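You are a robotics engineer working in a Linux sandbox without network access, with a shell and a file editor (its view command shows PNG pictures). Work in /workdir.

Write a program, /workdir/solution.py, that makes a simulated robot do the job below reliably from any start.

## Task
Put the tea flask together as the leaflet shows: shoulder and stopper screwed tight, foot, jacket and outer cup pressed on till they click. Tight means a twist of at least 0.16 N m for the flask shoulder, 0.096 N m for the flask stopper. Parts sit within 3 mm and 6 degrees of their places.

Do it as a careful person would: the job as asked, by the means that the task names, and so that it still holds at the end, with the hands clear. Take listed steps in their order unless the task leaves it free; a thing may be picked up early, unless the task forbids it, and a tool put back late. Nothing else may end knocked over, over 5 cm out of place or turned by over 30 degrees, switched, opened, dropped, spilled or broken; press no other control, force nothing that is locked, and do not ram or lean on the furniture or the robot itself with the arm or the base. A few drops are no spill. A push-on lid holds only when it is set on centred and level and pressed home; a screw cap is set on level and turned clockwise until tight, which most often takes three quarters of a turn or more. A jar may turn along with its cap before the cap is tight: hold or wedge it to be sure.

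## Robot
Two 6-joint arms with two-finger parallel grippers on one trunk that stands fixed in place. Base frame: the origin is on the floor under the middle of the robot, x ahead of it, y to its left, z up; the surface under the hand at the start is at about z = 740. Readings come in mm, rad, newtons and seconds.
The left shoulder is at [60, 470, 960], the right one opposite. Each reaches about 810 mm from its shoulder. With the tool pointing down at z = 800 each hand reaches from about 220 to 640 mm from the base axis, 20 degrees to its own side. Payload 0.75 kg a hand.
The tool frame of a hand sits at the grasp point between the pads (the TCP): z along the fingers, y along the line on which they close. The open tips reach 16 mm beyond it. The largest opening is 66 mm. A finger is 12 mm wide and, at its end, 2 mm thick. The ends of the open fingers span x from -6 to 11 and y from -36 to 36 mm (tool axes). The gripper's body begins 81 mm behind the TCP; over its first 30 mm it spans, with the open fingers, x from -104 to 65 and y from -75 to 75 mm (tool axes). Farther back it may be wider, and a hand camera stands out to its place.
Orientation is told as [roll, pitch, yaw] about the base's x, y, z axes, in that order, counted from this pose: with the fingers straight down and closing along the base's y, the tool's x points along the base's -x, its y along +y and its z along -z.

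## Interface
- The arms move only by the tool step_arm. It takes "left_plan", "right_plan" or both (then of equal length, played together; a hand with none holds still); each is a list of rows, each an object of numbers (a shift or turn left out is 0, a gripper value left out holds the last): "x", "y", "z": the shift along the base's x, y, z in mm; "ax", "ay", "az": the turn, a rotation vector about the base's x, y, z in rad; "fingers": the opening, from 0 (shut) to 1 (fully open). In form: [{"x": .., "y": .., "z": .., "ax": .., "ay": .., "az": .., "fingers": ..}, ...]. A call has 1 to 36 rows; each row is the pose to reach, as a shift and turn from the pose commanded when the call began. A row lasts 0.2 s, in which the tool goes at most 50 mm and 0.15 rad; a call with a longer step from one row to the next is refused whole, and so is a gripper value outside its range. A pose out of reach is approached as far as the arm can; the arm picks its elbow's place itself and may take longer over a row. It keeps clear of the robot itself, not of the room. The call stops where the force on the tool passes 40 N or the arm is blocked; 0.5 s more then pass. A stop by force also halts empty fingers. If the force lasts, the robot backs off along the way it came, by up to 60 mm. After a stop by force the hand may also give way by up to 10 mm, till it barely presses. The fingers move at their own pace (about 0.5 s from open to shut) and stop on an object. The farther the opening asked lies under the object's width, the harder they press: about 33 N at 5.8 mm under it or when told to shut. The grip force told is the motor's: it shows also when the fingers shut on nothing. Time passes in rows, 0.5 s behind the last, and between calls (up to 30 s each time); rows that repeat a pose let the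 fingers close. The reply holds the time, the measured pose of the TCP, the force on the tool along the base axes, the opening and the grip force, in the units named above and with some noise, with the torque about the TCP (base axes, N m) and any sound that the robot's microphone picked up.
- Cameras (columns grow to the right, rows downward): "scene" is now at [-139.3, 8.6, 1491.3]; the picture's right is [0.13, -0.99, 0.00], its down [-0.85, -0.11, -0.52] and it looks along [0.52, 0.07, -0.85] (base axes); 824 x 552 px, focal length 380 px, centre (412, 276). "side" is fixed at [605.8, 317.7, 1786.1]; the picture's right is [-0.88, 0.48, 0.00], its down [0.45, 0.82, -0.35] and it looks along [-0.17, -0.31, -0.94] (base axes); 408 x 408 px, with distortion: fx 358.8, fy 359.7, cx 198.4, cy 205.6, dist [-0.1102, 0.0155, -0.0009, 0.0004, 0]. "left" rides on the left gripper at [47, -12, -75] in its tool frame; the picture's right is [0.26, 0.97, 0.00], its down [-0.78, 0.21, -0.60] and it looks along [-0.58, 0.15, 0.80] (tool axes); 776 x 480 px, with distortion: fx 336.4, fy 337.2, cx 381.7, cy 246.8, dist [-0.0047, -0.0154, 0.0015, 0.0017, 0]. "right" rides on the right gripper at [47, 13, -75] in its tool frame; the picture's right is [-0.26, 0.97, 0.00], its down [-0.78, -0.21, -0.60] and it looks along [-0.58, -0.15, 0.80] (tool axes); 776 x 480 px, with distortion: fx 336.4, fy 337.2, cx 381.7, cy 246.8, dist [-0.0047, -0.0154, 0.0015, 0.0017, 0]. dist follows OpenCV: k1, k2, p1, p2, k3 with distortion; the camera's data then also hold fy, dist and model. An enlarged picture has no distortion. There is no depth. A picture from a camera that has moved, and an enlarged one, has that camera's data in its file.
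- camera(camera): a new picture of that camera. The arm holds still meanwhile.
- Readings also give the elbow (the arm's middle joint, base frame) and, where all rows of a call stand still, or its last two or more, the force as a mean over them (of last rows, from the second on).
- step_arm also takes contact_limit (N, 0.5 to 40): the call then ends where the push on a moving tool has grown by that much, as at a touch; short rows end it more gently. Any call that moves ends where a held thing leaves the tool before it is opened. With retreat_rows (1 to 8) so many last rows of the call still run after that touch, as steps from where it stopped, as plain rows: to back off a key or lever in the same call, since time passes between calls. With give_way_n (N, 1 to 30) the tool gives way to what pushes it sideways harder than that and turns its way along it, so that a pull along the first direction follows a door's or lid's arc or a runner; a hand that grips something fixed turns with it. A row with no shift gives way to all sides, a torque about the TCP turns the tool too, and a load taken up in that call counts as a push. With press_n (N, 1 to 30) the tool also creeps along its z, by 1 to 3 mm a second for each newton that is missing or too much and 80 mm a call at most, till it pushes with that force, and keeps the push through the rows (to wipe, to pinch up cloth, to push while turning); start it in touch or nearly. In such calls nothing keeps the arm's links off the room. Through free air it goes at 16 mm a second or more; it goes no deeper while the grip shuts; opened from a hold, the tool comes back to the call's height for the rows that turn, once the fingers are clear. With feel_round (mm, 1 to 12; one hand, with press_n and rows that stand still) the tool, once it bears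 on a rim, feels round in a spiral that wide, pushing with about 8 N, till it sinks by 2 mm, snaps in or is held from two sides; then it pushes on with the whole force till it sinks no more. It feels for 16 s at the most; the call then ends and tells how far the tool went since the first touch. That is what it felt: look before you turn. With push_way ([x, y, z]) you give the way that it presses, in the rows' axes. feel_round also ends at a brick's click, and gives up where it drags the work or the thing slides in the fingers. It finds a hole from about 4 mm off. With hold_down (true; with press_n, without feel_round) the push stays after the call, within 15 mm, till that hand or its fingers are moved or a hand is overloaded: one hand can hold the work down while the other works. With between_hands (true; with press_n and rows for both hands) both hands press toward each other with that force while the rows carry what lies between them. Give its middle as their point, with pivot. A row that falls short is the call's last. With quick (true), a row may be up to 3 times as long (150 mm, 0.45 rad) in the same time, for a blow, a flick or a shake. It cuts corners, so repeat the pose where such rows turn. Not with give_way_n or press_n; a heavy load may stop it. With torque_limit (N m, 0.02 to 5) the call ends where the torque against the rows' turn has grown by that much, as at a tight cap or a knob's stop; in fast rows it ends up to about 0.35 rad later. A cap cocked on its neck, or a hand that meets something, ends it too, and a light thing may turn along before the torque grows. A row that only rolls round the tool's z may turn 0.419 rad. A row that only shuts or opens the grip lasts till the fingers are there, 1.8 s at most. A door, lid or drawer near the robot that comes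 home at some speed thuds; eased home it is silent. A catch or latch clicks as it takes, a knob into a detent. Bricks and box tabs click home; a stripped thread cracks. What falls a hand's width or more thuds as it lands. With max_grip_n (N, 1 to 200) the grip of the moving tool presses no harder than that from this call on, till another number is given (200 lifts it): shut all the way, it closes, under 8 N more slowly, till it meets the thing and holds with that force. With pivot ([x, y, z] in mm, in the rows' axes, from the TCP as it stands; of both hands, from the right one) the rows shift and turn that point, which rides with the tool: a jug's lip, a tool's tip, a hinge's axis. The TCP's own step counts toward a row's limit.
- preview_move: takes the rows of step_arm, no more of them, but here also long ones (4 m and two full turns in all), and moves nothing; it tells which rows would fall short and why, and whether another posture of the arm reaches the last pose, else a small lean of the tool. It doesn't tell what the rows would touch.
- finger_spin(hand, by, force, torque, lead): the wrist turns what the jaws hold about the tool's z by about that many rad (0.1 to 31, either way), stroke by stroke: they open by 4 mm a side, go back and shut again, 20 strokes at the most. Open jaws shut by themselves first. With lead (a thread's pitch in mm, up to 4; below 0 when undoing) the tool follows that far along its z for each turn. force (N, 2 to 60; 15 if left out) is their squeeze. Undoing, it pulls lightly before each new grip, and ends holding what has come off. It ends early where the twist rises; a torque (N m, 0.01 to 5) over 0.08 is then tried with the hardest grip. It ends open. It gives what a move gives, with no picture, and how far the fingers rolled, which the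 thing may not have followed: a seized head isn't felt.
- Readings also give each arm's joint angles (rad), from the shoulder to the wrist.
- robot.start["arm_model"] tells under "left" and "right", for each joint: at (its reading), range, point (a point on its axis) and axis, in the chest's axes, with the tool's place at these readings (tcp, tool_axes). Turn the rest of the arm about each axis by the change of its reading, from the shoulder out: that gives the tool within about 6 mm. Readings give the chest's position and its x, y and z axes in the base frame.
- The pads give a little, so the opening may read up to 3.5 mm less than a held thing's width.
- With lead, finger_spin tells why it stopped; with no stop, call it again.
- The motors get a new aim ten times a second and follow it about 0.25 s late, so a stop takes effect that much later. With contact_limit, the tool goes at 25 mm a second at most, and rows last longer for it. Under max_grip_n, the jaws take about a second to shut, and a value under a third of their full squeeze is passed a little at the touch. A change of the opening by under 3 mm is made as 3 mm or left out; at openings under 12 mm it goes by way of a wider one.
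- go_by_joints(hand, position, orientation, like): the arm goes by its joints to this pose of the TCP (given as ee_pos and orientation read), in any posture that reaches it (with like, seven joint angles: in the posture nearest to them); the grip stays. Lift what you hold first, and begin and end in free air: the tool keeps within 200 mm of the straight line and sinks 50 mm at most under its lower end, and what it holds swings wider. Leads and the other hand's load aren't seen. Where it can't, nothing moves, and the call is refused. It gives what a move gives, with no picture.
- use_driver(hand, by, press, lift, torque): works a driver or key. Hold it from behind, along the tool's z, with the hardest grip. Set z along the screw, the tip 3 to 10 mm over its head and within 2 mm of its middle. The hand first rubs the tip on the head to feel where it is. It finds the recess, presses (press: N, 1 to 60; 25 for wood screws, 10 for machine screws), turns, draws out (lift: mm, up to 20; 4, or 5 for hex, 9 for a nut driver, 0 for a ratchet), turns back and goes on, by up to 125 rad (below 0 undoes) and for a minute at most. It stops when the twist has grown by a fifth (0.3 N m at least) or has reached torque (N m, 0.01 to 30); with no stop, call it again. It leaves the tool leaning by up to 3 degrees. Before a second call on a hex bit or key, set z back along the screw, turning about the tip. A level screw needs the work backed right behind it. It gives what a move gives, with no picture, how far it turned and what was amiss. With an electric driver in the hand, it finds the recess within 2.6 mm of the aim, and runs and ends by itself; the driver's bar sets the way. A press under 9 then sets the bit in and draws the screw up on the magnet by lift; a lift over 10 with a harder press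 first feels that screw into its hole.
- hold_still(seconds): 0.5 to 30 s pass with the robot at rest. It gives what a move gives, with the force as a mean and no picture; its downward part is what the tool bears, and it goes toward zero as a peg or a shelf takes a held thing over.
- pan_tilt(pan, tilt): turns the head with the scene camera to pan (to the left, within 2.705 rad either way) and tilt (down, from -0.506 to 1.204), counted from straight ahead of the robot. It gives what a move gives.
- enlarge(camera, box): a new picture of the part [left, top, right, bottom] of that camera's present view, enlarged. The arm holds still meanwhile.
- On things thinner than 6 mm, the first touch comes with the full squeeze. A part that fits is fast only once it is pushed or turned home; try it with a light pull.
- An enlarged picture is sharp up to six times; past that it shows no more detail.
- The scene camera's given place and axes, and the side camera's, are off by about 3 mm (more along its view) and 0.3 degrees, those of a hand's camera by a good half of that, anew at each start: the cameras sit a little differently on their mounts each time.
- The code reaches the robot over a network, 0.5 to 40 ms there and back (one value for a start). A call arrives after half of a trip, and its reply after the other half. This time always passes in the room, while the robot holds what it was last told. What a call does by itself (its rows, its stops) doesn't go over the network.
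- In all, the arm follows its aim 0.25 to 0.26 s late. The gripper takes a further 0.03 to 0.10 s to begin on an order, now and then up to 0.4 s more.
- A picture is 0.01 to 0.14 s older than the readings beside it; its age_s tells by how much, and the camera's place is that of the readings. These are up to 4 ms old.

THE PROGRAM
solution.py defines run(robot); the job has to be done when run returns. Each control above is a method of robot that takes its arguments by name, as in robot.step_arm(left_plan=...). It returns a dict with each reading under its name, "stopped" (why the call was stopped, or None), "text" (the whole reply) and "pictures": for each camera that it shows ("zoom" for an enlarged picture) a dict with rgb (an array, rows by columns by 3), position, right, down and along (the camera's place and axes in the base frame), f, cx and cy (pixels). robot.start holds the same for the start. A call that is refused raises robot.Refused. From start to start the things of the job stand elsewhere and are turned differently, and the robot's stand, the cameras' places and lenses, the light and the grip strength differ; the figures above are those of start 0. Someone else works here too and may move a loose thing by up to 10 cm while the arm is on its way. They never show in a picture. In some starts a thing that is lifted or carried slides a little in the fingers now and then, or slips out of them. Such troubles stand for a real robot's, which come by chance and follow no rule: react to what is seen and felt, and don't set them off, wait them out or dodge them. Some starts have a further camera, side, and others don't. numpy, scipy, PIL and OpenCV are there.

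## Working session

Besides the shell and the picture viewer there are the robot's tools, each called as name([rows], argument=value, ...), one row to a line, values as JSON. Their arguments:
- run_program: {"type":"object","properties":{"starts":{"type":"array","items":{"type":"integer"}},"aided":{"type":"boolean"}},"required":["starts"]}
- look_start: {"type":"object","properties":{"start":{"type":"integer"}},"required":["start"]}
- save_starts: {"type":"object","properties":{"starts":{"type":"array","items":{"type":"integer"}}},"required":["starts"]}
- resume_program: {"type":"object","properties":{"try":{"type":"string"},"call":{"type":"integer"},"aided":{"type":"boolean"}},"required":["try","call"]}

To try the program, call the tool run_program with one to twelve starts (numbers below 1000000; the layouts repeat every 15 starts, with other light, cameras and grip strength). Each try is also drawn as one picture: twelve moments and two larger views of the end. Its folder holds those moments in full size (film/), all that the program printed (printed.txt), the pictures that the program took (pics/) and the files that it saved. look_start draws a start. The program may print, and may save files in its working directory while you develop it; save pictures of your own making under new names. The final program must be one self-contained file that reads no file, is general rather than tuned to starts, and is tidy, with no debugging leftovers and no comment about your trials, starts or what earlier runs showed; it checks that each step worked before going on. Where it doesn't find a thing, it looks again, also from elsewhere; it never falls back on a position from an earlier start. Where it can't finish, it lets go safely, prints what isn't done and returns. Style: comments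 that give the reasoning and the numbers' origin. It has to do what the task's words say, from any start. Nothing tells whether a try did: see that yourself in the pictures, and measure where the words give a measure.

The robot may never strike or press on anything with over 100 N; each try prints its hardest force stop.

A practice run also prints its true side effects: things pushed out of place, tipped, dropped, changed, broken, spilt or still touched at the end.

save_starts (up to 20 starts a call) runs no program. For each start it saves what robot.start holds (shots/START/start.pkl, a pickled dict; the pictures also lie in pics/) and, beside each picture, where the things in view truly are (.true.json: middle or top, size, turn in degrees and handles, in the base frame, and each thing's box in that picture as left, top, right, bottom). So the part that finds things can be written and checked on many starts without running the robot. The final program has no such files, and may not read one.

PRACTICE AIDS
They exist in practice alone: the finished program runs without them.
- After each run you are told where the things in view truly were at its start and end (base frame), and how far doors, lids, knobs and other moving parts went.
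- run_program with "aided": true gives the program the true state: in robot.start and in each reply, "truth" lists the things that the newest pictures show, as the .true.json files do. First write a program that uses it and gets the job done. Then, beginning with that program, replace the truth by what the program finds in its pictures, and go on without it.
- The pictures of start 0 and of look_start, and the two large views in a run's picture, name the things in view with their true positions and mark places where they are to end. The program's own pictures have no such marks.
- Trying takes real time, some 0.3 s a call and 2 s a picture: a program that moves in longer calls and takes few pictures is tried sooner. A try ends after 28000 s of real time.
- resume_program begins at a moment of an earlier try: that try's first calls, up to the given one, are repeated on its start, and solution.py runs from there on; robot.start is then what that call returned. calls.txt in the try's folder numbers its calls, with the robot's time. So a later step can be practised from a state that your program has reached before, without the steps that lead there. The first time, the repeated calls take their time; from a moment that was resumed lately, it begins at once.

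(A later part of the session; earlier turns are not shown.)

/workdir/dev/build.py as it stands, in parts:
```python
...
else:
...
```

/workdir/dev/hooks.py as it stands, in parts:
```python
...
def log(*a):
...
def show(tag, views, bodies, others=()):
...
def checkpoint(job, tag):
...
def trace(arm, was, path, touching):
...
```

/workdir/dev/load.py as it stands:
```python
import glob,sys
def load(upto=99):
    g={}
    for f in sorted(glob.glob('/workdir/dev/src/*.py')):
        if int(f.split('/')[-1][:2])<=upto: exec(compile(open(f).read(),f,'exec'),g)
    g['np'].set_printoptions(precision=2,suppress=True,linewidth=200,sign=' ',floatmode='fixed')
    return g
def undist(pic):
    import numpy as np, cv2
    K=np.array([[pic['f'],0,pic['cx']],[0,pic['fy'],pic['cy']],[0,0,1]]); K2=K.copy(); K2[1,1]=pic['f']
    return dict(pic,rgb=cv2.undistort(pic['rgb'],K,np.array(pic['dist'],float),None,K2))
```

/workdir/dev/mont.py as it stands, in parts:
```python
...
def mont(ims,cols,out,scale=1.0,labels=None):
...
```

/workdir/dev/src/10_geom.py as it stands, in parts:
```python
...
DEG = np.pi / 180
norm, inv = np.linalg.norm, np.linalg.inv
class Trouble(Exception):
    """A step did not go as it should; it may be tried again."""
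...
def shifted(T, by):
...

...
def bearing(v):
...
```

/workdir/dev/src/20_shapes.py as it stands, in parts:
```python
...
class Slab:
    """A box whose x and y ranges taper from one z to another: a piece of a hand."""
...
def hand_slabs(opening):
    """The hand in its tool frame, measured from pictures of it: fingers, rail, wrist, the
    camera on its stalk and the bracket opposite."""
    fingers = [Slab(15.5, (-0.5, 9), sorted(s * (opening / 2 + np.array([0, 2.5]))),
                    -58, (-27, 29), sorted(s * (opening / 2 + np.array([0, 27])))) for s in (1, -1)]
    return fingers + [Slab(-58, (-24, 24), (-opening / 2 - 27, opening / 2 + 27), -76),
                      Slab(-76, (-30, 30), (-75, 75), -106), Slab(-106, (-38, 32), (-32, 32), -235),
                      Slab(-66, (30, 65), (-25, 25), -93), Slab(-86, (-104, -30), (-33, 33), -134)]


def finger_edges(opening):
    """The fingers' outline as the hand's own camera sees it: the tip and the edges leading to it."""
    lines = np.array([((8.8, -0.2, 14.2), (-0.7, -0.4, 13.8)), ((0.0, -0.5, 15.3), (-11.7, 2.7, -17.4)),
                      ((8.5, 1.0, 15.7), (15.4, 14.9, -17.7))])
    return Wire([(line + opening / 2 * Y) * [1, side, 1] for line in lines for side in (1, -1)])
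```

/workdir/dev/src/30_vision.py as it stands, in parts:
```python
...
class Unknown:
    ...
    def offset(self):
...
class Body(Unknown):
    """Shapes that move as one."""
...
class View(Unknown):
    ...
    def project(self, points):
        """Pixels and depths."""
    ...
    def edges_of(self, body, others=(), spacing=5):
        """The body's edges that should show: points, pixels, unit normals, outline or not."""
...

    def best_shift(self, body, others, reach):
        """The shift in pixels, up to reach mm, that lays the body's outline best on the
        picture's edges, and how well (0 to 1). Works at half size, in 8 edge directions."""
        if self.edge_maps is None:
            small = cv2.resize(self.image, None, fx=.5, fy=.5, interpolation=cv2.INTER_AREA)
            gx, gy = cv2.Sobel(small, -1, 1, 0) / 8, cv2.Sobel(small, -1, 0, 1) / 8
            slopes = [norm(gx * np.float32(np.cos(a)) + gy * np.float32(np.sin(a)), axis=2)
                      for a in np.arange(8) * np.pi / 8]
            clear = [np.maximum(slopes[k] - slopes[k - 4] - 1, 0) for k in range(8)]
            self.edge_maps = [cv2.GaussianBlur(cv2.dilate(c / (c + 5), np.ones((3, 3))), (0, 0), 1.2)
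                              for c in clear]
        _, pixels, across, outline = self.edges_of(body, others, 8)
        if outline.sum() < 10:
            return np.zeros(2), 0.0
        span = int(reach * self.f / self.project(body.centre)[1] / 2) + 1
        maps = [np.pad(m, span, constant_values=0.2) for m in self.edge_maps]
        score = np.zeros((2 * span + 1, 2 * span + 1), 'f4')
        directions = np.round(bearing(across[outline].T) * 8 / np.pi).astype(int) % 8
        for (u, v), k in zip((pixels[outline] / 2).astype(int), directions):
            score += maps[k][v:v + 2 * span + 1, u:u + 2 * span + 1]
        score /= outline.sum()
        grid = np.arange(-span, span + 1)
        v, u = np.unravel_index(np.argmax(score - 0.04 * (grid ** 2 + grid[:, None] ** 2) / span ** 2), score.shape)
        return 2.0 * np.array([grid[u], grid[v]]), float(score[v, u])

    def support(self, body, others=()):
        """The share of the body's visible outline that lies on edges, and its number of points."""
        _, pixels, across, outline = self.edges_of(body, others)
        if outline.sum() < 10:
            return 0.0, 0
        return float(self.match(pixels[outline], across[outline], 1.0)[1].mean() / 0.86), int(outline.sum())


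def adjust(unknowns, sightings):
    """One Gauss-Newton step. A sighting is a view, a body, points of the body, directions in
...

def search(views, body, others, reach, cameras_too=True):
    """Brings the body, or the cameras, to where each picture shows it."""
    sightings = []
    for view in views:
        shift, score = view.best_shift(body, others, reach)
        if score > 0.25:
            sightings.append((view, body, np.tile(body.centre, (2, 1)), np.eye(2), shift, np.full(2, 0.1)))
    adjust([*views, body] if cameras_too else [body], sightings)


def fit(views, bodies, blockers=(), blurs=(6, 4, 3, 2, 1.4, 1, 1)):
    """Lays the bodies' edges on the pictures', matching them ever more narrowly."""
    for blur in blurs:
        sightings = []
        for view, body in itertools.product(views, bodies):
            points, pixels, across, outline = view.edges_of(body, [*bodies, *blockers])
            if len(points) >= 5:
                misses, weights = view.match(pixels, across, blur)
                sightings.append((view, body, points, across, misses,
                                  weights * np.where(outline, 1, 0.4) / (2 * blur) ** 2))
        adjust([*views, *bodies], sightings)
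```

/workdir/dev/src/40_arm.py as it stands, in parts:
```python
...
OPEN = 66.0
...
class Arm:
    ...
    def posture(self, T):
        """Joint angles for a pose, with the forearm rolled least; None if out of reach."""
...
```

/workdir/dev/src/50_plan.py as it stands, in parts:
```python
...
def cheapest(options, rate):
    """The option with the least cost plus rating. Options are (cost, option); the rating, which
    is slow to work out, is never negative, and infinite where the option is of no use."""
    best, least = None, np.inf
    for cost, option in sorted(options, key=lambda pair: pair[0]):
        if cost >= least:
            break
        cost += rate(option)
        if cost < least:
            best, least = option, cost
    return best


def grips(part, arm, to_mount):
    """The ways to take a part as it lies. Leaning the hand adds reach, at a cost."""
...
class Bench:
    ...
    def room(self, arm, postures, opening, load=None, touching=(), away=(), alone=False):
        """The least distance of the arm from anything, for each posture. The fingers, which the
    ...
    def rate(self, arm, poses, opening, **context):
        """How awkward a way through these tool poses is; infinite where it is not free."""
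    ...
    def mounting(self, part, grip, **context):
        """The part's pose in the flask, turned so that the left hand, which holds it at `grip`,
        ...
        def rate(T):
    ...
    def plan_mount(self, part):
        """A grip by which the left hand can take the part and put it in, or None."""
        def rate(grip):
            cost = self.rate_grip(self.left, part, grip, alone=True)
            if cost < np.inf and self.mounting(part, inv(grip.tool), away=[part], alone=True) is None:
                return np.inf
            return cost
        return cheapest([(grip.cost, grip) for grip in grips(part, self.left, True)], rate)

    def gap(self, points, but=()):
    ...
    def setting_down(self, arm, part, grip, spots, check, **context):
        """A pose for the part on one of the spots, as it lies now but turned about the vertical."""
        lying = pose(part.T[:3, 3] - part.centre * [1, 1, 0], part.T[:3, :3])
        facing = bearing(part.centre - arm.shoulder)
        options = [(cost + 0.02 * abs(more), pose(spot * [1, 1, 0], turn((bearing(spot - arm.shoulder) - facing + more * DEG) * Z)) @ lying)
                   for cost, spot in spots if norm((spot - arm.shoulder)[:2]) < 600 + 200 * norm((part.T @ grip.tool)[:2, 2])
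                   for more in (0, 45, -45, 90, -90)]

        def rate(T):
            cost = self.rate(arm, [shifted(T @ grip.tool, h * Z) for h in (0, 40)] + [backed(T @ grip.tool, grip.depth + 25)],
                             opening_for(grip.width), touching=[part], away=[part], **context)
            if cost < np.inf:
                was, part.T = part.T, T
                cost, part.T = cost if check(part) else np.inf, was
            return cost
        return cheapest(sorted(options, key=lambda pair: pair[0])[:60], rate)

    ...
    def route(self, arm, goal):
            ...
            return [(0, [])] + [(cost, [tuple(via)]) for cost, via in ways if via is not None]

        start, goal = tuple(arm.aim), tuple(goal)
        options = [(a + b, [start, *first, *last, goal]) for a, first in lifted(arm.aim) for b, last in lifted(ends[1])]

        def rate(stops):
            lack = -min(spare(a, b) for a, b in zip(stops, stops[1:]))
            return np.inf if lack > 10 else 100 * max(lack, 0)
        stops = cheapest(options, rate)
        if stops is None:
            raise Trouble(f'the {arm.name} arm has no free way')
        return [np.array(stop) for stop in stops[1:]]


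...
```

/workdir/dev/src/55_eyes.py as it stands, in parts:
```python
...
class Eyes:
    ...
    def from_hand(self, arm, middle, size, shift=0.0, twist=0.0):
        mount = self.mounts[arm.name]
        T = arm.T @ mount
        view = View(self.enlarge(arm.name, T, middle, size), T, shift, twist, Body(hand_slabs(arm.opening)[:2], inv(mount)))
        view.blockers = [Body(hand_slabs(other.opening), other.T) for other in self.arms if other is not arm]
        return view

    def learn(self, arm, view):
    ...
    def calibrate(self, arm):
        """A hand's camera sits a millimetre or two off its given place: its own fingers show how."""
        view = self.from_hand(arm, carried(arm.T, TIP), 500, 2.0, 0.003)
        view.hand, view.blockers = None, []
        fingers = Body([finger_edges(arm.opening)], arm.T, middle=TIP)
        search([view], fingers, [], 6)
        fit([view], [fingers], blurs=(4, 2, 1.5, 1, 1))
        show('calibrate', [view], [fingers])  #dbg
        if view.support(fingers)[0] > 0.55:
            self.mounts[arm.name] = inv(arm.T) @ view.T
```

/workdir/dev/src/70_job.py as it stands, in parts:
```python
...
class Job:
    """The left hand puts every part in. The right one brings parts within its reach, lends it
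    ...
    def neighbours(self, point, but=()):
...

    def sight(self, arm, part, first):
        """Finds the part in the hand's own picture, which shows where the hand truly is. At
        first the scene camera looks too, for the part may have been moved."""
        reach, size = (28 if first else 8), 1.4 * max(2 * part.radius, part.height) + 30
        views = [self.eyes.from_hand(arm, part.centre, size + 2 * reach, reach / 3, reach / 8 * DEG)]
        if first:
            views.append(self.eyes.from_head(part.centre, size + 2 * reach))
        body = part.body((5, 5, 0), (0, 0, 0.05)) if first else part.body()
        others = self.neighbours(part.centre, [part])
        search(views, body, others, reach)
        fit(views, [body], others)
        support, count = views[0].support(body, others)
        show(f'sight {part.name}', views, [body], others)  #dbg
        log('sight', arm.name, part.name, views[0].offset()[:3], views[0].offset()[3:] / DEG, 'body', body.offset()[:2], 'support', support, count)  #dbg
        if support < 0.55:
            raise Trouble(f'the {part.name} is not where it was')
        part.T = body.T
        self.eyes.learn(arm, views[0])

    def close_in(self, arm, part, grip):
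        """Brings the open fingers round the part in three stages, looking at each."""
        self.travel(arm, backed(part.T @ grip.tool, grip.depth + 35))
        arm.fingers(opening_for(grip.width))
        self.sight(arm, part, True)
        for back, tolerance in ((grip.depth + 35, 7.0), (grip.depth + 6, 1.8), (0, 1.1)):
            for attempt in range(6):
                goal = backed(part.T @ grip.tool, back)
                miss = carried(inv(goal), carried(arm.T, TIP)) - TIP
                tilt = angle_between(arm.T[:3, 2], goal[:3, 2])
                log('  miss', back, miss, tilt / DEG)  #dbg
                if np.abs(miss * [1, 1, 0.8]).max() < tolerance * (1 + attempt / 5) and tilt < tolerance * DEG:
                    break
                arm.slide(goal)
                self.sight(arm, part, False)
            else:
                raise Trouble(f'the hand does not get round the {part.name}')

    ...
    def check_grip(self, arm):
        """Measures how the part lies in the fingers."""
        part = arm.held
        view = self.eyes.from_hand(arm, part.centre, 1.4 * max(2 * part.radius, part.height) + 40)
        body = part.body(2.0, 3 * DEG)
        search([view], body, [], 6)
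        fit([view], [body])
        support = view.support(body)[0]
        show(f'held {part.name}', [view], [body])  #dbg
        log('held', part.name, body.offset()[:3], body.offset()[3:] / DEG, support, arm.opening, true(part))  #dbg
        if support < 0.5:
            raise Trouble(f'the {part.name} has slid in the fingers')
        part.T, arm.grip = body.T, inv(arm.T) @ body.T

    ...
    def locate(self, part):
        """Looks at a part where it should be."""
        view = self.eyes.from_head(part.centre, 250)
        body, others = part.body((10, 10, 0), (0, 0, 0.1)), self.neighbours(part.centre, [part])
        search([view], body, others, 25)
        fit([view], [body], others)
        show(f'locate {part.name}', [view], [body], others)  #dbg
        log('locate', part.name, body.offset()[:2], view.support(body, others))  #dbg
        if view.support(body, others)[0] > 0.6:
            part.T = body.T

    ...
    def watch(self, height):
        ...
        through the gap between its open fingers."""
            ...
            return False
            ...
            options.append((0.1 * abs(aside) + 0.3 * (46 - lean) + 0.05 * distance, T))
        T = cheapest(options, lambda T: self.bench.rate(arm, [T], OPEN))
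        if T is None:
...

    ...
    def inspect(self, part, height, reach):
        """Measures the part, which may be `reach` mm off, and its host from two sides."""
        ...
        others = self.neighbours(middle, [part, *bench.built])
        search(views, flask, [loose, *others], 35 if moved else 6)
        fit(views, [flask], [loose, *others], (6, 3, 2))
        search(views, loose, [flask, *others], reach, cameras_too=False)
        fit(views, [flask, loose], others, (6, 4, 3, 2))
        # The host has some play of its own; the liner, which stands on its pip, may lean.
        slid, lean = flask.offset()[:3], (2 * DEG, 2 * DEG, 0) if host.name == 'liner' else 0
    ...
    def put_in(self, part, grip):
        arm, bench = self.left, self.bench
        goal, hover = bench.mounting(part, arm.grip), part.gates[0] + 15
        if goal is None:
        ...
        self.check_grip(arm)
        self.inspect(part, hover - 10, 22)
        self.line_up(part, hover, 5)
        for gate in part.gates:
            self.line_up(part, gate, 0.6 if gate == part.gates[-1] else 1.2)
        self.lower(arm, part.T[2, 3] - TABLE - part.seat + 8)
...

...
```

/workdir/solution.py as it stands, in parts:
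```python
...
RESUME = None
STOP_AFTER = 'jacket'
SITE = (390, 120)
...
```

View /workdir/pics/a.png

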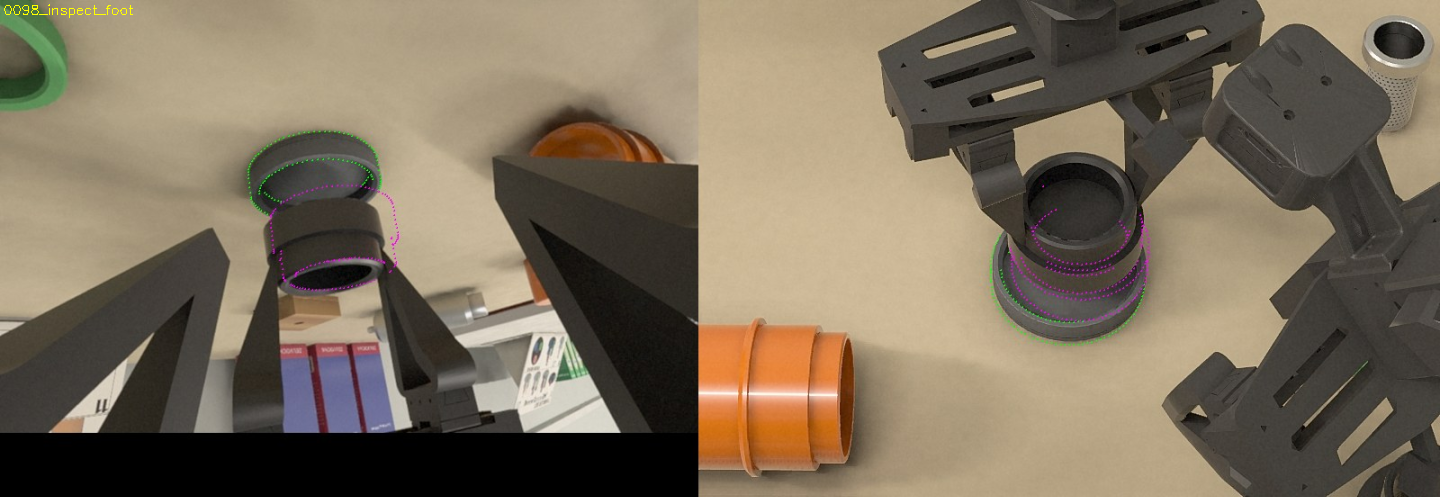

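```bash
cd /workdir/dev && python3 - <<'E'
s=open('src/30_vision.py').read()
a=s.index('    def best_shift'); b=s.index('    def support')
s=s[:a]+'''    def likeness(self, body, others, moves):
        """How well (0 to 1) the body's outline lies on the picture's edges after each of the
        moves (in pixels), or None if too little of it shows. Works at half size, with the
        edges sorted into 8 directions."""
        _, pixels, across, outline = self.edges_of(body, others, 8)
        if outline.sum() < 10:
            return None
        if self.edge_maps is None:
            small = cv2.resize(self.image, None, fx=.5, fy=.5, interpolation=cv2.INTER_AREA)
            gx, gy = cv2.Sobel(small, -1, 1, 0) / 8, cv2.Sobel(small, -1, 0, 1) / 8
            slopes = [norm(gx * np.float32(np.cos(a)) + gy * np.float32(np.sin(a)), axis=2)
                      for a in np.arange(8) * np.pi / 8]
            clear = [np.maximum(slopes[k] - slopes[k - 4] - 1, 0) for k in range(8)]
            self.edge_maps = [cv2.GaussianBlur(cv2.dilate(c / (c + 5), np.ones((3, 3))), (0, 0), 1.2)
                              for c in clear]
        moves = np.round(moves / 2).astype(int).clip(-200, 200)
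        span = np.abs(moves).max()
        maps = [np.pad(m, span, constant_values=0.2) for m in self.edge_maps]
        total = np.zeros((2 * span + 1, 2 * span + 1), 'f4')
        directions = np.round(bearing(across[outline].T) * 8 / np.pi).astype(int) % 8
        for (u, v), k in zip((pixels[outline] / 2).astype(int), directions):
            total += maps[k][v:v + 2 * span + 1, u:u + 2 * span + 1]
        return total[moves[:, 1] + span, moves[:, 0] + span] / outline.sum()

'''+s[b:]
a=s.index('def search('); b=s.index('def fit(')
s=s[:a]+s[b:]
s=s.rstrip('\n')+'''


def likely_shifts(views, body, others, reaches):
    """The shifts, at most three, that lay the body best on the pictures. The reaches are
    vectors that say how far it may be off, either way."""
    steps = [np.linspace(-1, 1, 2 * int(norm(reach) / (0.5 * len(reaches))) + 1) for reach in reaches]
    shares = np.stack(np.meshgrid(*steps), -1).reshape(-1, len(reaches))
    shifts, scores, moves = shares @ reaches, [], []
    for view in views:
        move = view.project(body.centre + shifts)[0] - view.project(body.centre)[0]
        score = view.likeness(body, others, move)
        if score is not None:
            scores, moves = scores + [score], moves + [move]
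    if not scores:
        return [np.zeros(3)]
    score, moves, found = np.mean(scores, 0) - 0.04 * (shares ** 2).sum(1), np.hstack(moves), []
    worth_trying = score.max() - 0.15
    while len(found) < 3 and score.max() > worth_trying:
        best = score.argmax()
        found.append(shifts[best])
        score[norm(moves - moves[best], axis=1) < 11] = -1
    return found


def search(views, bodies, others, steps):
    """A fit from afar. Each step names a body, what is out of place (the body or a view), and
    by how much it may be. Their likely places are tried in turn; the best support is returned."""
    everything = [*bodies, *others]
    if not steps:
        fit(views, bodies, others)
        supports = np.array([view.support(body, everything) for view in views for body in bodies])
        return np.average(supports[:, 0], weights=np.sqrt(supports[:, 1]) + 1e-9)
    (body, stray, reaches), unknowns = steps[0], [*views, *bodies]
    looked_at, start, outcomes = views if stray is body else [stray], [u.T for u in unknowns], []
    for shift in likely_shifts(looked_at, body, everything, reaches):
        if stray is body:
            body.T = shifted(body.T, shift)
        else:
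            move = stray.project(body.centre + shift)[0] - stray.project(body.centre)[0]
            adjust([stray], [(stray, body, np.tile(body.centre, (2, 1)), np.eye(2), move, np.ones(2))])
        if steps[1:]:
            fit(looked_at, [body], everything, (6, 4, 2))
        outcomes.append((search(views, bodies, others, steps[1:]), [u.T for u in unknowns]))
        for unknown, T in zip(unknowns, start):
            unknown.T = T
        if outcomes[-1][0] > 0.9:
            break
    support, poses = max(outcomes, key=lambda outcome: outcome[0])
    for unknown, T in zip(unknowns, poses):
        unknown.T = T
    return support


def sideways(view, reach):
    return reach * view.T[:3, :2].T


def on_table(reach):
    return reach * np.array([X, Y])
'''
open('src/30_vision.py','w').write(s)

s=open('src/55_eyes.py').read()
s=s.replace('''        search([view], fingers, [], 6)
        fit([view], [fingers], blurs=(4, 2, 1.5, 1, 1))
        show('calibrate', [view], [fingers])  #dbg
        if view.support(fingers)[0] > 0.55:
''','''        support = search([view], [fingers], [], [(fingers, view, sideways(view, 5))])
        show('calibrate', [view], [fingers])  #dbg
        log('calibrate', view.offset()[:3], support)  #dbg
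        if support > 0.55:
''')
s=s.replace("Body(hand_slabs(arm.opening)[:2], inv(mount))","Body(hand_slabs(arm.opening)[:4], inv(mount))")
open('src/55_eyes.py','w').write(s)

s=open('src/20_shapes.py').read()
a=s.index('    fingers = [Slab('); b=s.index('def finger_edges')
s=s[:a]+'''    def across(side, thickness):
        return sorted([side * opening / 2, side * (opening / 2 + thickness)])
    fingers = [Slab(15.5, (-0.5, 9), across(side, 2.5), -58, (-27, 29), across(side, 27)) for side in (1, -1)]
    carriages = [Slab(-58, (-24, 24), across(side, 27), -76) for side in (1, -1)]
    return fingers + carriages + [Slab(-76, (-30, 30), (-75, 75), -106), Slab(-106, (-38, 32), (-32, 32), -235),
                                  Slab(-66, (30, 65), (-25, 25), -93), Slab(-86, (-104, -30), (-33, 33), -134)]


'''+s[b:]
open('src/20_shapes.py','w').write(s)

s=open('src/70_job.py').read()
a=s.index('    def sight('); b=s.index('    def close_in')
s=s[:a]+'''    def sight(self, arm, part, reach):
        """Finds the part in the hand's own picture, which shows where the hand truly is."""
        size = 1.4 * max(2 * part.radius, part.height) + 30 + 2 * reach
        view = self.eyes.from_hand(arm, part.centre, size, reach / 3, reach / 8 * DEG)
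        body, others = part.body(), self.neighbours(part.centre, [part])
        support = search([view], [body], others, [(body, view, sideways(view, reach))])
        show(f'sight {part.name}', [view], [body], others)  #dbg
        log('sight', arm.name, part.name, view.offset()[:3], view.offset()[3:] / DEG, 'support', support)  #dbg
        if support < 0.6:
            raise Trouble(f'the {part.name} is not where it was')
        self.eyes.learn(arm, view)

'''+s[b:]
s=s.replace("        self.sight(arm, part, True)\n","        self.sight(arm, part, 28)\n").replace("self.sight(arm, part, False)","self.sight(arm, part, 8)")
s=s.replace('''        search([view], body, [], 6)
        fit([view], [body])
        support = view.support(body)[0]
''','''        support = search([view], [body], [], [(body, body, sideways(view, 5))])
''')
s=s.replace('''        search([view], body, others, 25)
        fit([view], [body], others)
''','''        support = search([view], [body], others, [(body, body, on_table(25))])
''').replace("body.offset()[:2], view.support(body, others))","body.offset()[:2], support)").replace("if view.support(body, others)[0] > 0.6:","if support > 0.6:")
s=s.replace('''        search(views, flask, [loose, *others], 35 if moved else 6)
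        fit(views, [flask], [loose, *others], (6, 3, 2))
        search(views, loose, [flask, *others], reach, cameras_too=False)
        fit(views, [flask, loose], others, (6, 4, 3, 2))
''','''        search(views, [flask, loose], others, [(flask, views[0], sideways(views[0], 35 if moved else 6)),
                                               (loose, loose, reach * np.eye(3))])
''')
s=s.replace("self.inspect(part, hover - 10, 22)","self.inspect(part, hover - 10, 24 if part.long else 15)")
open('src/70_job.py','w').write(s)
E
python3 build.py STOP_AFTER="'jacket'"
```

```text
1430 lines
```

run_program(starts=[0], aided=true)

```text
start 0: the program crashed; ended at 283 s after 203 calls; force stops 0; side effects: tf liner is still touched; picture: runs/011_start0/film.png
truly, at the start (base frame, mm): flask boot middle [537.0, 70.0, 746.0], turned 22.0 degrees; liner cushion middle [631.0, 151.0, 752.0], turned -52.0 degrees; steel liner middle [375.0, 269.0, 764.0], turned -146.0 degrees; carry loop middle [457.0, -291.0, 748.0], turned 63.0 degrees; neck gasket middle [393.0, -18.0, 745.0], turned 147.0 degrees; tea strainer middle [522.0, -10.0, 767.0], turned -5.0 degrees; inner cup middle [449.0, -174.0, 764.0], turned 50.0 degrees; flask foot middle [537.0, 203.0, 755.0], turned -169.0 degrees; flask jacket middle [277.0, 268.0, 772.0], turned 101.0 degrees; flask shoulder middle [291.0, -50.0, 767.0], turned 9.0 degrees; flask stopper middle [609.0, -89.0, 753.0], turned -34.0 degrees; outer cup middle [377.0, 471.0, 766.0], turned -74.0 degrees; liner block middle [610.0, 290.0, 752.0], turned -90.0 degrees
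truly, at the end (base frame, mm): flask boot middle [395.0, 117.0, 746.0], turned 16.0 degrees; liner cushion middle [395.0, 116.0, 772.0], turned -1.0 degrees; steel liner middle [558.0, 482.0, 801.0], turned -113.0 degrees; carry loop middle [457.0, -291.0, 748.0], turned 63.0 degrees; neck gasket middle [393.0, -18.0, 745.0], turned 147.0 degrees; tea strainer middle [522.0, -10.0, 767.0], turned -5.0 degrees; inner cup middle [449.0, -174.0, 764.0], turned 50.0 degrees; flask foot middle [395.0, 117.0, 759.0], turned -110.0 degrees; flask jacket middle [277.0, 268.0, 772.0], turned 101.0 degrees; flask shoulder middle [291.0, -50.0, 767.0], turned 9.0 degrees; flask stopper middle [609.0, -89.0, 753.0], turned -34.0 degrees; outer cup middle [377.0, 471.0, 766.0], turned -74.0 degrees; liner block middle [610.0, 290.0, 752.0], turned -90.0 degrees; small mug box middle [880.0, 460.0, 840.0], turned -90.0 degrees; small mug box middle [880.0, 570.0, 840.0], turned -91.0 degrees; small mug box middle [880.0, 680.0, 840.0], turned -88.0 degrees
.00 [ 0.25 -0.60  0.28] [ 0.90 -1.48  2.53]
174   lower 11.50 [ 0.25 -0.62 -0.15] [ 1.17 -1.47  2.30]
175   lower 14.00 [-0.26  0.09 -0.51] [ 0.30 -0.35  2.60]
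176   lower 16.50 [ 0.33 -0.21  1.70] [-0.29  0.43  4.94]
177   lower 19.00 [0.78 0.00 2.93] [-2.36  2.62  7.96]
180 inspect cushion flask [ 0.26 -0.34] host [-0.04 -0.27] loose [0.06 0.20 0.34] [-0.55  0.74 -0.01] cam [0.29 0.29 0.47] [-0.15  0.09 -0.03] [ 0.89 87.00  0.98 32.00  0.77 64.00  0.00  0.00]
180 landed cushion 1.39
181   press 4 [ 0.80  0.02 -0.10] [-0.69  0.71  7.60] [-0.19 -0.15 -0.01]
184 inspect cushion flask [-0.03  0.19] host [ 0.02 -0.22] loose [ 0.41  0.16 -0.08] [-0.26  0.10  0.00] cam [0.22 0.19 0.39] [-0.18  0.03 -0.03] [ 0.91 88.00  0.99 34.00  0.75 67.00  0.98 12.00]
184 pressed cushion 1.30
188 inspect cushion flask [ 0.45 -0.57] host [ 0.03 -0.12] loose [-0.10 -2.05 -0.59] [ 0.28  0.05 -0.00] cam [-0.00  0.27  0.27] [-0.21 -0.01  0.03] [ 0.94 98.00  0.99 64.00  0.83 94.00  0.99 58.00]
188 seated cushion [-0.23 -1.28  0.49] 1.65 TRUE [395.0, 116.0, 772.0] size [40.0, 38.0, 24.0] tilt 0 yaw -1.0 z [760.0, 784.0]
188 ==== checkpoint liner sim 255.8 real 212 cpu 9
194 sight left liner [ 0.68  1.16 -1.92] [0.56 0.31 0.84] support 0.86
194   miss 60.98 [2.50 3.86 4.05] 0.95
194   miss 31.98 [  2.50   3.86 -24.95] 0.95
196 sight left liner [ 1.01 -0.67  0.24] [ 0.04  0.27 -0.05] support 0.86
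196   miss 31.98 [-0.91  2.19 -1.20] 0.29
198 sight left liner [ 0.86 -0.24 -0.17] [ 0.10  0.18 -0.07] support 0.88
198   miss 31.98 [-0.62 -0.38  1.03] 0.05
198   miss 0 [ -0.62  -0.38 -30.95] 0.05
200 sight left liner [ 0.99 -0.49  1.06] [ 0.23  0.51 -0.19] support 0.89
200   miss 0 [-0.13 -0.96 -0.76] 0.49
201 gripped liner 44.90 46.60
203 held liner [ 0.34 -0.87 -1.02] [-0.18 -0.45  0.18] 0.88 44.90 TRUE [558.0, 482.0, 801.0] size [47.0, 47.0, 170.0] tilt 90 yaw -113.0 z [772.0, 830.0]
Traceback (most recent call last):
  File "solution.py", line 1368, in run
    job.mount(part)
    ~~~~~~~~~^^^^^^
  File "solution.py", line 1347, in mount
    self.put_in(part, grip)
    ~~~~~~~~~~~^^^^^^^^^^^^
  File "solution.py", line 1322, in put_in
    raise Trouble(f'the left hand has no room to put the {part.name} in')
<run_path>.Trouble: the left hand has no room to put the liner in
```

```bash
cd /workdir/dev && cat > off.py <<'E'
"""Offline: the program's globals with a job restored from a checkpoint."""
import glob, pickle, subprocess
from load import load
G=load(); G.update(RESUME=None,STOP_AFTER=None,SITE=(390,120)); exec(open('/workdir/dev/hooks.py').read(),G); globals().update(G)
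class Fake:
    Refused=Exception
    def __init__(s,n=0): s.start=pickle.load(open(f'/workdir/shots/{n}/start.pkl','rb'))
def job_at(run,tag):
    G['RESUME']=glob.glob(f'/workdir/runs/{run}*/ck_{tag}.pkl')[0]
    return Job(Fake())
def traces(run):
    out=[]
    with open(glob.glob(f'/workdir/runs/{run}*/trace.pkl')[0],'rb') as f:
        while True:
            try: out.append(pickle.load(f))
            except EOFError: return out
E
cat > t10.py <<'E'
from off import *
for t in traces('011'):
    d=(t['aim']-t['aim0'])/DEG
    if np.abs(d).max()<1.2 and not t['touching']:
        print(t['call'],'want',d[[0,1,2,4]],'err',((t['q']-t['aim'])/DEG)[[0,1,2,4]],'rev',(t['side']!=t['side0'])[[0,1,2,4]].astype(int),'side',t['side'][[0,1,2,4]],'lag',(t['lag']/DEG)[[0,1,2,4]])
j=job_at('011','liner'); b=j.bench; p=b['liner']
g=b.plan_mount(p); print((p.T@g.tool)[:3,2]@p.axis, g.cost)
grip=inv(g.tool); T=b.mounting(p,grip,away=[p],alone=True)
for h in np.linspace(p.seat,p.gates[0]+15,3):
    q=j.left.posture(shifted(T,h*Z)@inv(grip)); print(q, b.room(j.left,[q],65,b.load(p,grip),touching=b.built,away=[p],alone=True))
E
python3 t10.py
```

```text
59 want [ 0.20  0.13  0.35 -0.13] err [-0.02  0.35 -0.35  0.05] rev [ 0  0  0  0] side [ 1  1  1  0] lag [-0.23  0.52 -0.06  0.16]
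126 want [-0.10 -0.33  0.13 -0.68] err [ 0.00 -0.23 -0.00  0.13] rev [ 1  1  1  0] side [ 0  0  1  0] lag [ 0.09  2.91  0.20  0.50]
130 want [ 0.08  0.02  0.12 -0.11] err [-0.01 -0.01  0.00 -0.22] rev [ 0  0  1  1] side [ 1  1  1  0] lag [-0.13  0.26  0.21  0.28]
154 want [-0.06 -0.40  0.73 -0.35] err [ 0.05  0.17  0.28 -0.52] rev [ 1  1  1  0] side [ 0  0  1  0] lag [ 0.18  2.58  0.00  0.26]
197 want [-0.13 -0.34  0.91 -0.82] err [ 0.01 -0.05  0.24 -0.34] rev [ 0  1  0  0] side [ 0  0  1  0] lag [ 0.21  2.76 -0.00  0.18]
-0.005681897519768208 0.0
[-0.42  0.76  2.00  1.19 -1.42  2.79] [ 12.41]
[-0.42  0.71  2.01  1.19 -1.40  2.76] [ 27.91]
[-0.42  0.67  2.03  1.20 -1.39  2.73] [ 39.47]
```

```bash
cd /workdir/dev && python3 - <<'E'
s=open('src/50_plan.py').read()
s=s.replace('''    """The option with the least cost plus rating. Options are (cost, option); the rating, which
    is slow to work out, is never negative, and infinite where the option is of no use."""''','''    """The option with the least cost plus rating, and that sum. Options are (cost, option); the
    rating, which is slow to work out, is never negative, and infinite where it is of no use."""''')
s=s.replace("            best, least = option, cost\n    return best\n","            best, least = option, cost\n    return best, least\n")
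s=s.replace('''            if cost < np.inf and self.mounting(part, inv(grip.tool), away=[part], alone=True) is None:
                return np.inf
            return cost
        return cheapest([(grip.cost, grip) for grip in grips(part, self.left, True)], rate)
''','''            # From straight above, a round part ends up in the fingers the same whatever the heading.
            kind = tuple(inv(grip.tool)[:3, 2 if len(part.shapes) == 1 else 3].round(2))
            if cost < np.inf and kind not in known:
                known[kind] = self.mounting(part, inv(grip.tool), away=[part], alone=True)[1]
            return cost + known.get(kind, 0)
        known = {}
        return cheapest([(grip.cost, grip) for grip in grips(part, self.left, True)], rate)[0]
''')
s=s.replace("[:60], rate)","[:60], rate)[0]").replace("stops = cheapest(options, rate)","stops = cheapest(options, rate)[0]")
open('src/50_plan.py','w').write(s)
s=open('src/70_job.py').read()
s=s.replace("self.bench.rate(arm, [T], OPEN))","self.bench.rate(arm, [T], OPEN))[0]").replace("bench.mounting(part, arm.grip), part","bench.mounting(part, arm.grip)[0], part")
s=s.replace("0.6 if gate == part.gates[-1] else 1.2","0.8 if gate == part.gates[-1] else 1.3")
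open('src/70_job.py','w').write(s)
E
cat > t10.py <<'E'
from off import *
j=job_at('011','liner'); b=j.bench
for n in ('liner','jacket'):
    p=b[n]; t=time.time()
    g=b.plan_mount(p); print((p.T@g.tool)[:3,2]@p.axis, g.cost, j.left.posture(p.T@g.tool), time.time()-t)
    grip=inv(g.tool); T,c=b.mounting(p,grip,away=[p],alone=True); print(c)
    for h in np.linspace(p.seat,p.gates[0]+15,3):
        q=j.left.posture(shifted(T,h*Z)@inv(grip)); print(q, b.room(j.left,[q],65,b.load(p,grip),touching=b.built,away=[p],alone=True))
E
python3 t10.py; grep checkpoint ../runs/011*/printed.txt; python3 build.py STOP_AFTER="'outer cup'" RESUME="'/workdir/runs/011_start0/ck_liner.pkl'"; sed -n '186,190p' ../runs/011*/calls.txt
```

```text
-0.2643031587736973 1.5 [ 0.09  0.63  1.72 -0.22  0.58 -2.49] 0.09514045715332031
1.8824388682912605
[-0.83  0.47  2.34 -0.05 -0.97  0.02] [ 24.66]
[-0.83  0.41  2.35 -0.05 -0.92  0.02] [ 39.13]
[-0.83  0.35  2.35 -0.05 -0.87  0.02] [ 53.12]
-0.01745239245712291 0.0 [-0.79  0.30  2.28 -0.00  0.56  0.57] 0.0356137752532959
0.29352372973146557
[-0.83  0.67  2.32 -0.05 -1.41  0.01] [ 40.02]
[-0.83  0.30  2.39 -0.06 -1.09  0.02] [ 55.44]
[-0.83 -0.02  2.32 -0.08 -0.72  0.06] [ 99.00]
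79 ==== checkpoint foot sim 96.9 real 74 cpu 4
118 ==== checkpoint cushion sim 150.8 real 120 cpu 6
188 ==== checkpoint liner sim 255.8 real 212 cpu 9
1433 lines
186 255.8 s step_arm
187 255.8 s enlarge
188 255.9 s enlarge
189 260.4 s step_arm
190 263.8 s step_arm
```

resume_program(try="011_start0", call=188, aided=true)

```text
start 0: the program crashed; ended at 440 s after 139 calls; force stops 0; side effects: none; picture: runs/012_start0/film.png
truly, at the start (base frame, mm): flask boot middle [537.0, 70.0, 746.0], turned 22.0 degrees; liner cushion middle [631.0, 151.0, 752.0], turned -52.0 degrees; steel liner middle [375.0, 269.0, 764.0], turned -146.0 degrees; carry loop middle [457.0, -291.0, 748.0], turned 63.0 degrees; neck gasket middle [393.0, -18.0, 745.0], turned 147.0 degrees; tea strainer middle [522.0, -10.0, 767.0], turned -5.0 degrees; inner cup middle [449.0, -174.0, 764.0], turned 50.0 degrees; flask foot middle [537.0, 203.0, 755.0], turned -169.0 degrees; flask jacket middle [277.0, 268.0, 772.0], turned 101.0 degrees; flask shoulder middle [291.0, -50.0, 767.0], turned 9.0 degrees; flask stopper middle [609.0, -89.0, 753.0], turned -34.0 degrees; outer cup middle [377.0, 471.0, 766.0], turned -74.0 degrees; liner block middle [610.0, 290.0, 752.0], turned -90.0 degrees
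truly, at the end (base frame, mm): flask boot middle [396.0, 115.0, 746.0], turned 17.0 degrees; liner cushion middle [396.0, 114.0, 772.0], turned -1.0 degrees; steel liner middle [396.0, 114.0, 860.0], turned 62.0 degrees; carry loop middle [457.0, -291.0, 748.0], turned 63.0 degrees; neck gasket middle [393.0, -18.0, 745.0], turned 147.0 degrees; tea strainer middle [522.0, -10.0, 767.0], turned -5.0 degrees; inner cup middle [449.0, -174.0, 764.0], turned 50.0 degrees; flask foot middle [396.0, 115.0, 759.0], turned -110.0 degrees; flask jacket middle [396.0, 115.0, 839.0], turned 132.0 degrees; flask shoulder middle [291.0, -50.0, 767.0], turned 9.0 degrees; flask stopper middle [609.0, -89.0, 753.0], turned -34.0 degrees; outer cup middle [377.0, 471.0, 766.0], turned -74.0 degrees; liner block middle [610.0, 290.0, 752.0], turned -90.0 degrees
   0.53  46.00   0.91 279.00]
303   line 38 [-0.67 -0.12 -0.68] 0.28 [-2.62  2.12  4.19]
304   lower 1.50 [ 0.44 -0.53  0.32] [-2.86  1.77  3.46]
305   lower 4.00 [ 0.40 -0.05 -0.16] [-2.82  2.32  4.02]
306   lower 6.50 [0.67 0.19 0.18] [-2.46  2.56  4.60]
307   lower 9.00 [0.23 0.51 0.70] [-2.15  1.88  3.91]
308   lower 11.50 [0.54 0.25 0.52] [-2.51  2.26  3.86]
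309   lower 14.00 [ 0.68 -0.08  0.65] [-2.04  2.37  3.90]
310   lower 16.50 [ 0.84 -0.44  2.07] [-3.06  3.60  5.56]
311   lower 19.00 [ 1.12 -0.59  4.50] [-3.54  2.79  7.09]
312   lower 21.50 [ 2.00 -1.30  6.83] [-3.87  3.61  9.54]
315 inspect jacket flask [ 0.15 -0.62] host [0.21 0.18] loose [-0.81  0.84 -0.04] [ 1.05  1.67 -0.01] cam [-0.06 -0.00  1.39] [-0.19  0.50 -0.01] [  0.00   0.00   0.98 149.00   0.86  37.00   0.91 237.00]
315 landed jacket 2.54
316   press 4 [ 2.36 -1.58 -0.05] [ 0.93 -1.24  4.82] [-0.12 -0.17  0.00]
317   press 8 [ 2.36 -1.68 -0.15] [ 0.59 -0.49  8.04] [-0.11 -0.25 -0.03]
318   press 12 [ 2.42 -1.85 -0.43] [ 1.75 -1.81 10.71] [-0.15 -0.17  0.00]
319   press 16 [ 2.53 -1.98 -1.03] [ 2.15 -2.70 13.78] [-0.24 -0.26  0.04]
320   !! step_arm ['heard: snap'] None
320   press 20 [ 1.66 -1.06 -1.86] [ 1.11 -2.49 17.34] [-0.18 -0.22  0.02]
323 inspect jacket flask [ 0.16 -0.21] host [0.30 0.14] loose [ 0.40 -0.01  0.45] [-0.98 -0.68  0.02] cam [0.36 0.45 1.03] [-0.27  0.45 -0.01] [  0.00   0.00   0.97 151.00   0.85  36.00   0.93 239.00]
323 pressed jacket 1.65
327 inspect jacket flask [-0.07 -0.09] host [0.25 0.03] loose [-0.02  0.06 -0.44] [ 0.25 -0.05 -0.00] cam [0.29 0.30 0.92] [-0.20  0.51 -0.03] [  0.00   0.00   0.97 146.00   0.87  35.00   0.92 291.00]
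327 seated jacket [-0.64 -0.45  0.31] 0.81 TRUE [396.0, 115.0, 839.0] size [65.0, 65.0, 158.0] tilt 0 yaw 132.0 z [760.0, 918.0]
327 ==== checkpoint loop sim 440.0 real 449 cpu 16
Traceback (most recent call last):
  File "solution.py", line 1371, in run
    job.mount(part)
    ~~~~~~~~~^^^^^^
  File "solution.py", line 1346, in mount
    self.ferry(part, bench.spots(part, bench.site), bench.plan_mount)
    ~~~~~~~~~~^^^^^^^^^^^^^^^^^^^^^^^^^^^^^^^^^^^^^^^^^^^^^^^^^^^^^^^
  File "solution.py", line 1207, in ferry
    raise Trouble(f'no hand can move the {part.name}')
<run_path>.Trouble: no hand can move the loop
```

```bash
cd /workdir/dev && grep -v "miss\|sight\|locate" ../runs/012*/printed.txt | sed 's/ cam \[[^]]*\] \[[^]]*\]//' | head -52 | cut -c1-200; ls ../runs/012*/o | grep inspect | tr '\n' ' '
```

```text
188 ==== checkpoint liner sim None real 211 cpu 0
207 gripped liner 44.90 46.60
209 held liner [ 2.42 -3.39 -0.71] [0.10 0.24 0.40] 0.81 44.90 TRUE [559.0, 479.0, 802.0] size [47.0, 47.0, 170.0] tilt 90 yaw -113.0 z [773.0, 831.0]
213 held liner [ 3.42 -3.47  0.69] [-0.50 -0.31  0.00] 0.79 44.90 TRUE [402.0, 124.0, 889.0] size [47.0, 47.0, 170.0] tilt 2 yaw 62.0 z [803.0, 975.0]
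217 inspect liner flask [-0.06  0.34] host [ 0.08 -0.40] loose [5.81 9.73 4.29] [ 0.15  0.33 -0.00] [  0.97  47.00   0.94 106.00   0.98  58.00   0.93  85.00]
217   line 62 [8.23 7.66 4.66] 0.41 [ 1.39 -1.48  2.05]
220 inspect liner flask [0.00 0.02] host [-0.09 -0.17] loose [ 0.16  0.47 -0.11] [0.30 0.13 0.00] [  0.99  61.00   0.83 141.00   0.88  43.00   0.87 151.00]
220   line 62 [ 0.33  1.77 -0.38] 0.56 [ 1.45 -0.54  2.06]
220   line 47 [ 0.33  1.77 14.62] 0.56 [ 1.45 -0.54  2.06]
223 inspect liner flask [ 0.04 -0.01] host [ 0.02 -0.17] loose [-1.71  0.48 -0.00] [ 0.57 -1.81 -0.01] [  0.97  59.00   0.94 141.00   0.89  27.00   0.86 186.00]
223   line 47 [2.34 2.29 0.27] 2.11 [-2.28  3.77  2.84]
226 inspect liner flask [0.05 0.00] host [-0.06 -0.14] loose [-0.70 -0.43 -0.21] [-0.21 -0.37  0.00] [  0.97  58.00   0.95 143.00   0.74  20.00   0.91 181.00]
226   line 47 [ 0.02  1.03 -0.36] 0.08 [-1.19  1.09 -6.23]
229 inspect liner flask [ 0.04 -0.09] host [-0.03  0.02] loose [-0.73 -0.01  0.20] [ 0.27 -0.94  0.00] [  0.96  59.00   0.94 141.00   0.87  15.00   0.95 186.00]
229   line 47 [ 0.02 -0.75  0.39] 0.89 [-3.43  4.14  1.24]
230   lower 1.50 [ 0.23 -0.26 -1.00] [-2.32  3.79  2.72]
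231   lower 4.00 [ 0.27 -0.26  0.07] [-1.56  2.56  2.59]
232   lower 6.50 [ 0.45 -0.61  1.72] [-2.82  3.83  4.84]
233   lower 9.00 [ 0.90 -1.65  4.02] [-4.02  4.89  6.99]
236 inspect liner flask [ 0.24 -0.62] host [-0.07 -0.35] loose [-0.10  0.38  0.11] [0.88 0.84 0.01] [  0.97  48.00   0.96 125.00   0.00   0.00   0.94 183.00]
236 landed liner 11.01
237   press 4 [ 0.13 -0.87 -4.29] [-0.49  1.65  1.97] [ 0.06 -0.01 -0.09]
240 inspect liner flask [ 0.03 -0.01] host [-0.30  0.05] loose [ 0.29 -0.07  0.06] [-0.01  0.01  0.00] [  0.97  41.00   0.98 124.00   0.00   0.00   0.93 188.00]
240 pressed liner 7.12
244 inspect liner flask [-0.05 -0.12] host [0.17 0.22] loose [ 0.24 -0.31 -0.17] [0.19 0.17 0.00] [  0.96  41.00   0.97 132.00   0.96  13.00   0.96 230.00]
244 seated liner [-0.82 -1.09  6.13] 0.79 TRUE [395.0, 114.0, 860.0] size [47.0, 47.0, 170.0] tilt 1 yaw 62.0 z [775.0, 946.0]
244 ==== checkpoint jacket sim 332.9 real 296 cpu 6
257 gripped jacket 56.80 58.60
259 held jacket [-0.57  1.74  0.65] [-0.23 -0.05 -0.10] 0.79 56.80 TRUE [277.0, 268.0, 810.0] size [65.0, 65.0, 158.0] tilt 89 yaw 88.0 z [776.0, 845.0]
261 held jacket [ 0.25 -0.15 -1.23] [-0.21 -0.76 -0.01] 0.85 56.80 TRUE [387.0, 110.0, 1043.0] size [65.0, 65.0, 158.0] tilt 0 yaw 132.0 z [964.0, 1122.0]
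265 inspect jacket flask [0.00 0.00] host [-0.78  1.03] loose [-6.88 -5.61  9.32] [-0.44  0.57 -0.00] [  0.89 134.00   0.97 116.00   0.97 133.00   0.97 194.00]
265   line 220 [-8.59 -3.35  6.59] 0.18 [-4.10  4.11  0.15]
268 inspect jacket flask [0.00 0.00] host [-0.63  1.13] loose [-0.36  0.25 -0.50] [-0.03 -0.12  0.00] [  0.86 122.00   0.97 152.00   0.98 118.00   0.94 198.00]
268   line 220 [-0.79 -1.07 -0.38] 0.15 [-3.83  4.14  0.50]
268   line 205 [-0.77 -1.11 14.62] 0.15 [-3.83  4.14  0.50]
271 inspect jacket flask [0.00 0.00] host [-0.92  0.93] loose [ 0.21  0.12 -0.59] [-0.10  0.21  0.00] [  0.94  93.00   0.98 150.00   0.98 124.00   0.96 199.00]
271   line 205 [-1.12  0.16 -0.77] 0.17 [ 0.44 -1.11  2.65]
271   line 185 [-0.96 -0.07 19.23] 0.17 [ 0.44 -1.11  2.65]
274 inspect jacket flask [-0.14  0.08] host [-0.51  0.64] loose [-0.34  0.12 -0.30] [-0.09  0.18  0.00] [  1.00  79.00   0.98 147.00   1.00 136.00   0.95 198.00]
274   line 185 [-0.60  0.22 -0.46] 0.36 [ 0.53 -1.10  2.76]
274   line 140 [-0.13 -0.32 44.54] 0.36 [ 0.53 -1.10  2.76]
278 inspect jacket flask [ 0.23 -0.02] host [-0.07  0.37] loose [-2.20  0.06  0.20] [-0.26  0.12 -0.00] [  0.98  91.00   0.98 120.00   0.93  93.00   0.93 226.00]
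278   line 140 [-2.57  0.40  0.49] 0.34 [ 0.75 -1.23  2.86]
281 inspect jacket flask [0.04 0.00] host [-0.15  0.33] loose [-0.12  0.04 -0.01] [ 0.07 -0.04 -0.00] [  0.99  80.00   0.96 153.00   0.93  85.00   0.92 226.00]
281   line 140 [-0.59  0.41 -1.83] 0.57 [-4.44  3.65  0.99]
281   line 100 [-0.34 -0.16 38.17] 0.57 [-4.44  3.65  0.99]
284 inspect jacket flask [-0.07  0.02] host [0.36 0.37] loose [-1.30  0.16  0.03] [-0.34  0.42 -0.00] [  0.99  81.00   0.97 149.00   0.95  51.00   0.91 242.00]
284   line 100 [-2.10 -0.89  1.23] 0.98 [-3.14  2.26  2.76]
287 inspect jacket flask [-0.01  0.02] host [0.18 0.30] loose [-0.08 -0.01  0.16] [ 0.03 -0.03  0.00] [  0.99  86.00   0.97 146.00   0.94  57.00   0.92 231.00]
287   line 100 [ 1.03 -0.50  4.42] 0.54 [-1.40  0.91 -5.84]
290 inspect jacket flask [-0.02 -0.02] host [0.11 0.19] loose [-0.02 -0.06 -0.07] [ 0.02 -0.03 -0.00] [  0.98  83.00   0.98 147.00   0.97  47.00   0.92 235.00]
290   line 100 [1.70 1.00 0.63] 0.11 [-3.71  3.61  1.77]
0217_inspect_liner.jpg 0220_inspect_liner.jpg 0223_inspect_liner.jpg 0226_inspect_liner.jpg 0229_inspect_liner.jpg 0236_inspect_liner.jpg 0240_inspect_liner.jpg 0244_inspect_liner.jpg 0265_inspect_jacket.jpg 0268_inspect_jacket.jpg 0271_inspect_jacket.jpg 0274_inspect_jacket.jpg 0278_inspect_jacket.jpg 0281_inspect_jacket.jpg 0284_inspect_jacket.jpg 0287_inspect_jacket.jpg 0290_inspect_jacket.jpg 0293_inspect_jacket.jpg 0297_inspect_jacket.jpg 0300_inspect_jacket.jpg 0303_inspect_jacket.jpg 0315_inspect_jacket.jpg 0323_inspect_jacket.jpg 0327_inspect_jacket.jpg 
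```

```bash
cd /workdir/dev && python3 - <<'E'
import cv2,glob
from mont import mont
r=glob.glob('../runs/012*')[0]
a=[cv2.imread(glob.glob(f'{r}/o/{n:04d}_*')[0])[...,::-1] for n in (229,244)]
mont([cv2.resize(i[80:380,240:540],None,fx=2.2,fy=2.2,interpolation=cv2.INTER_CUBIC) for i in a],2,'a')
E
```

```text
(no output)
```

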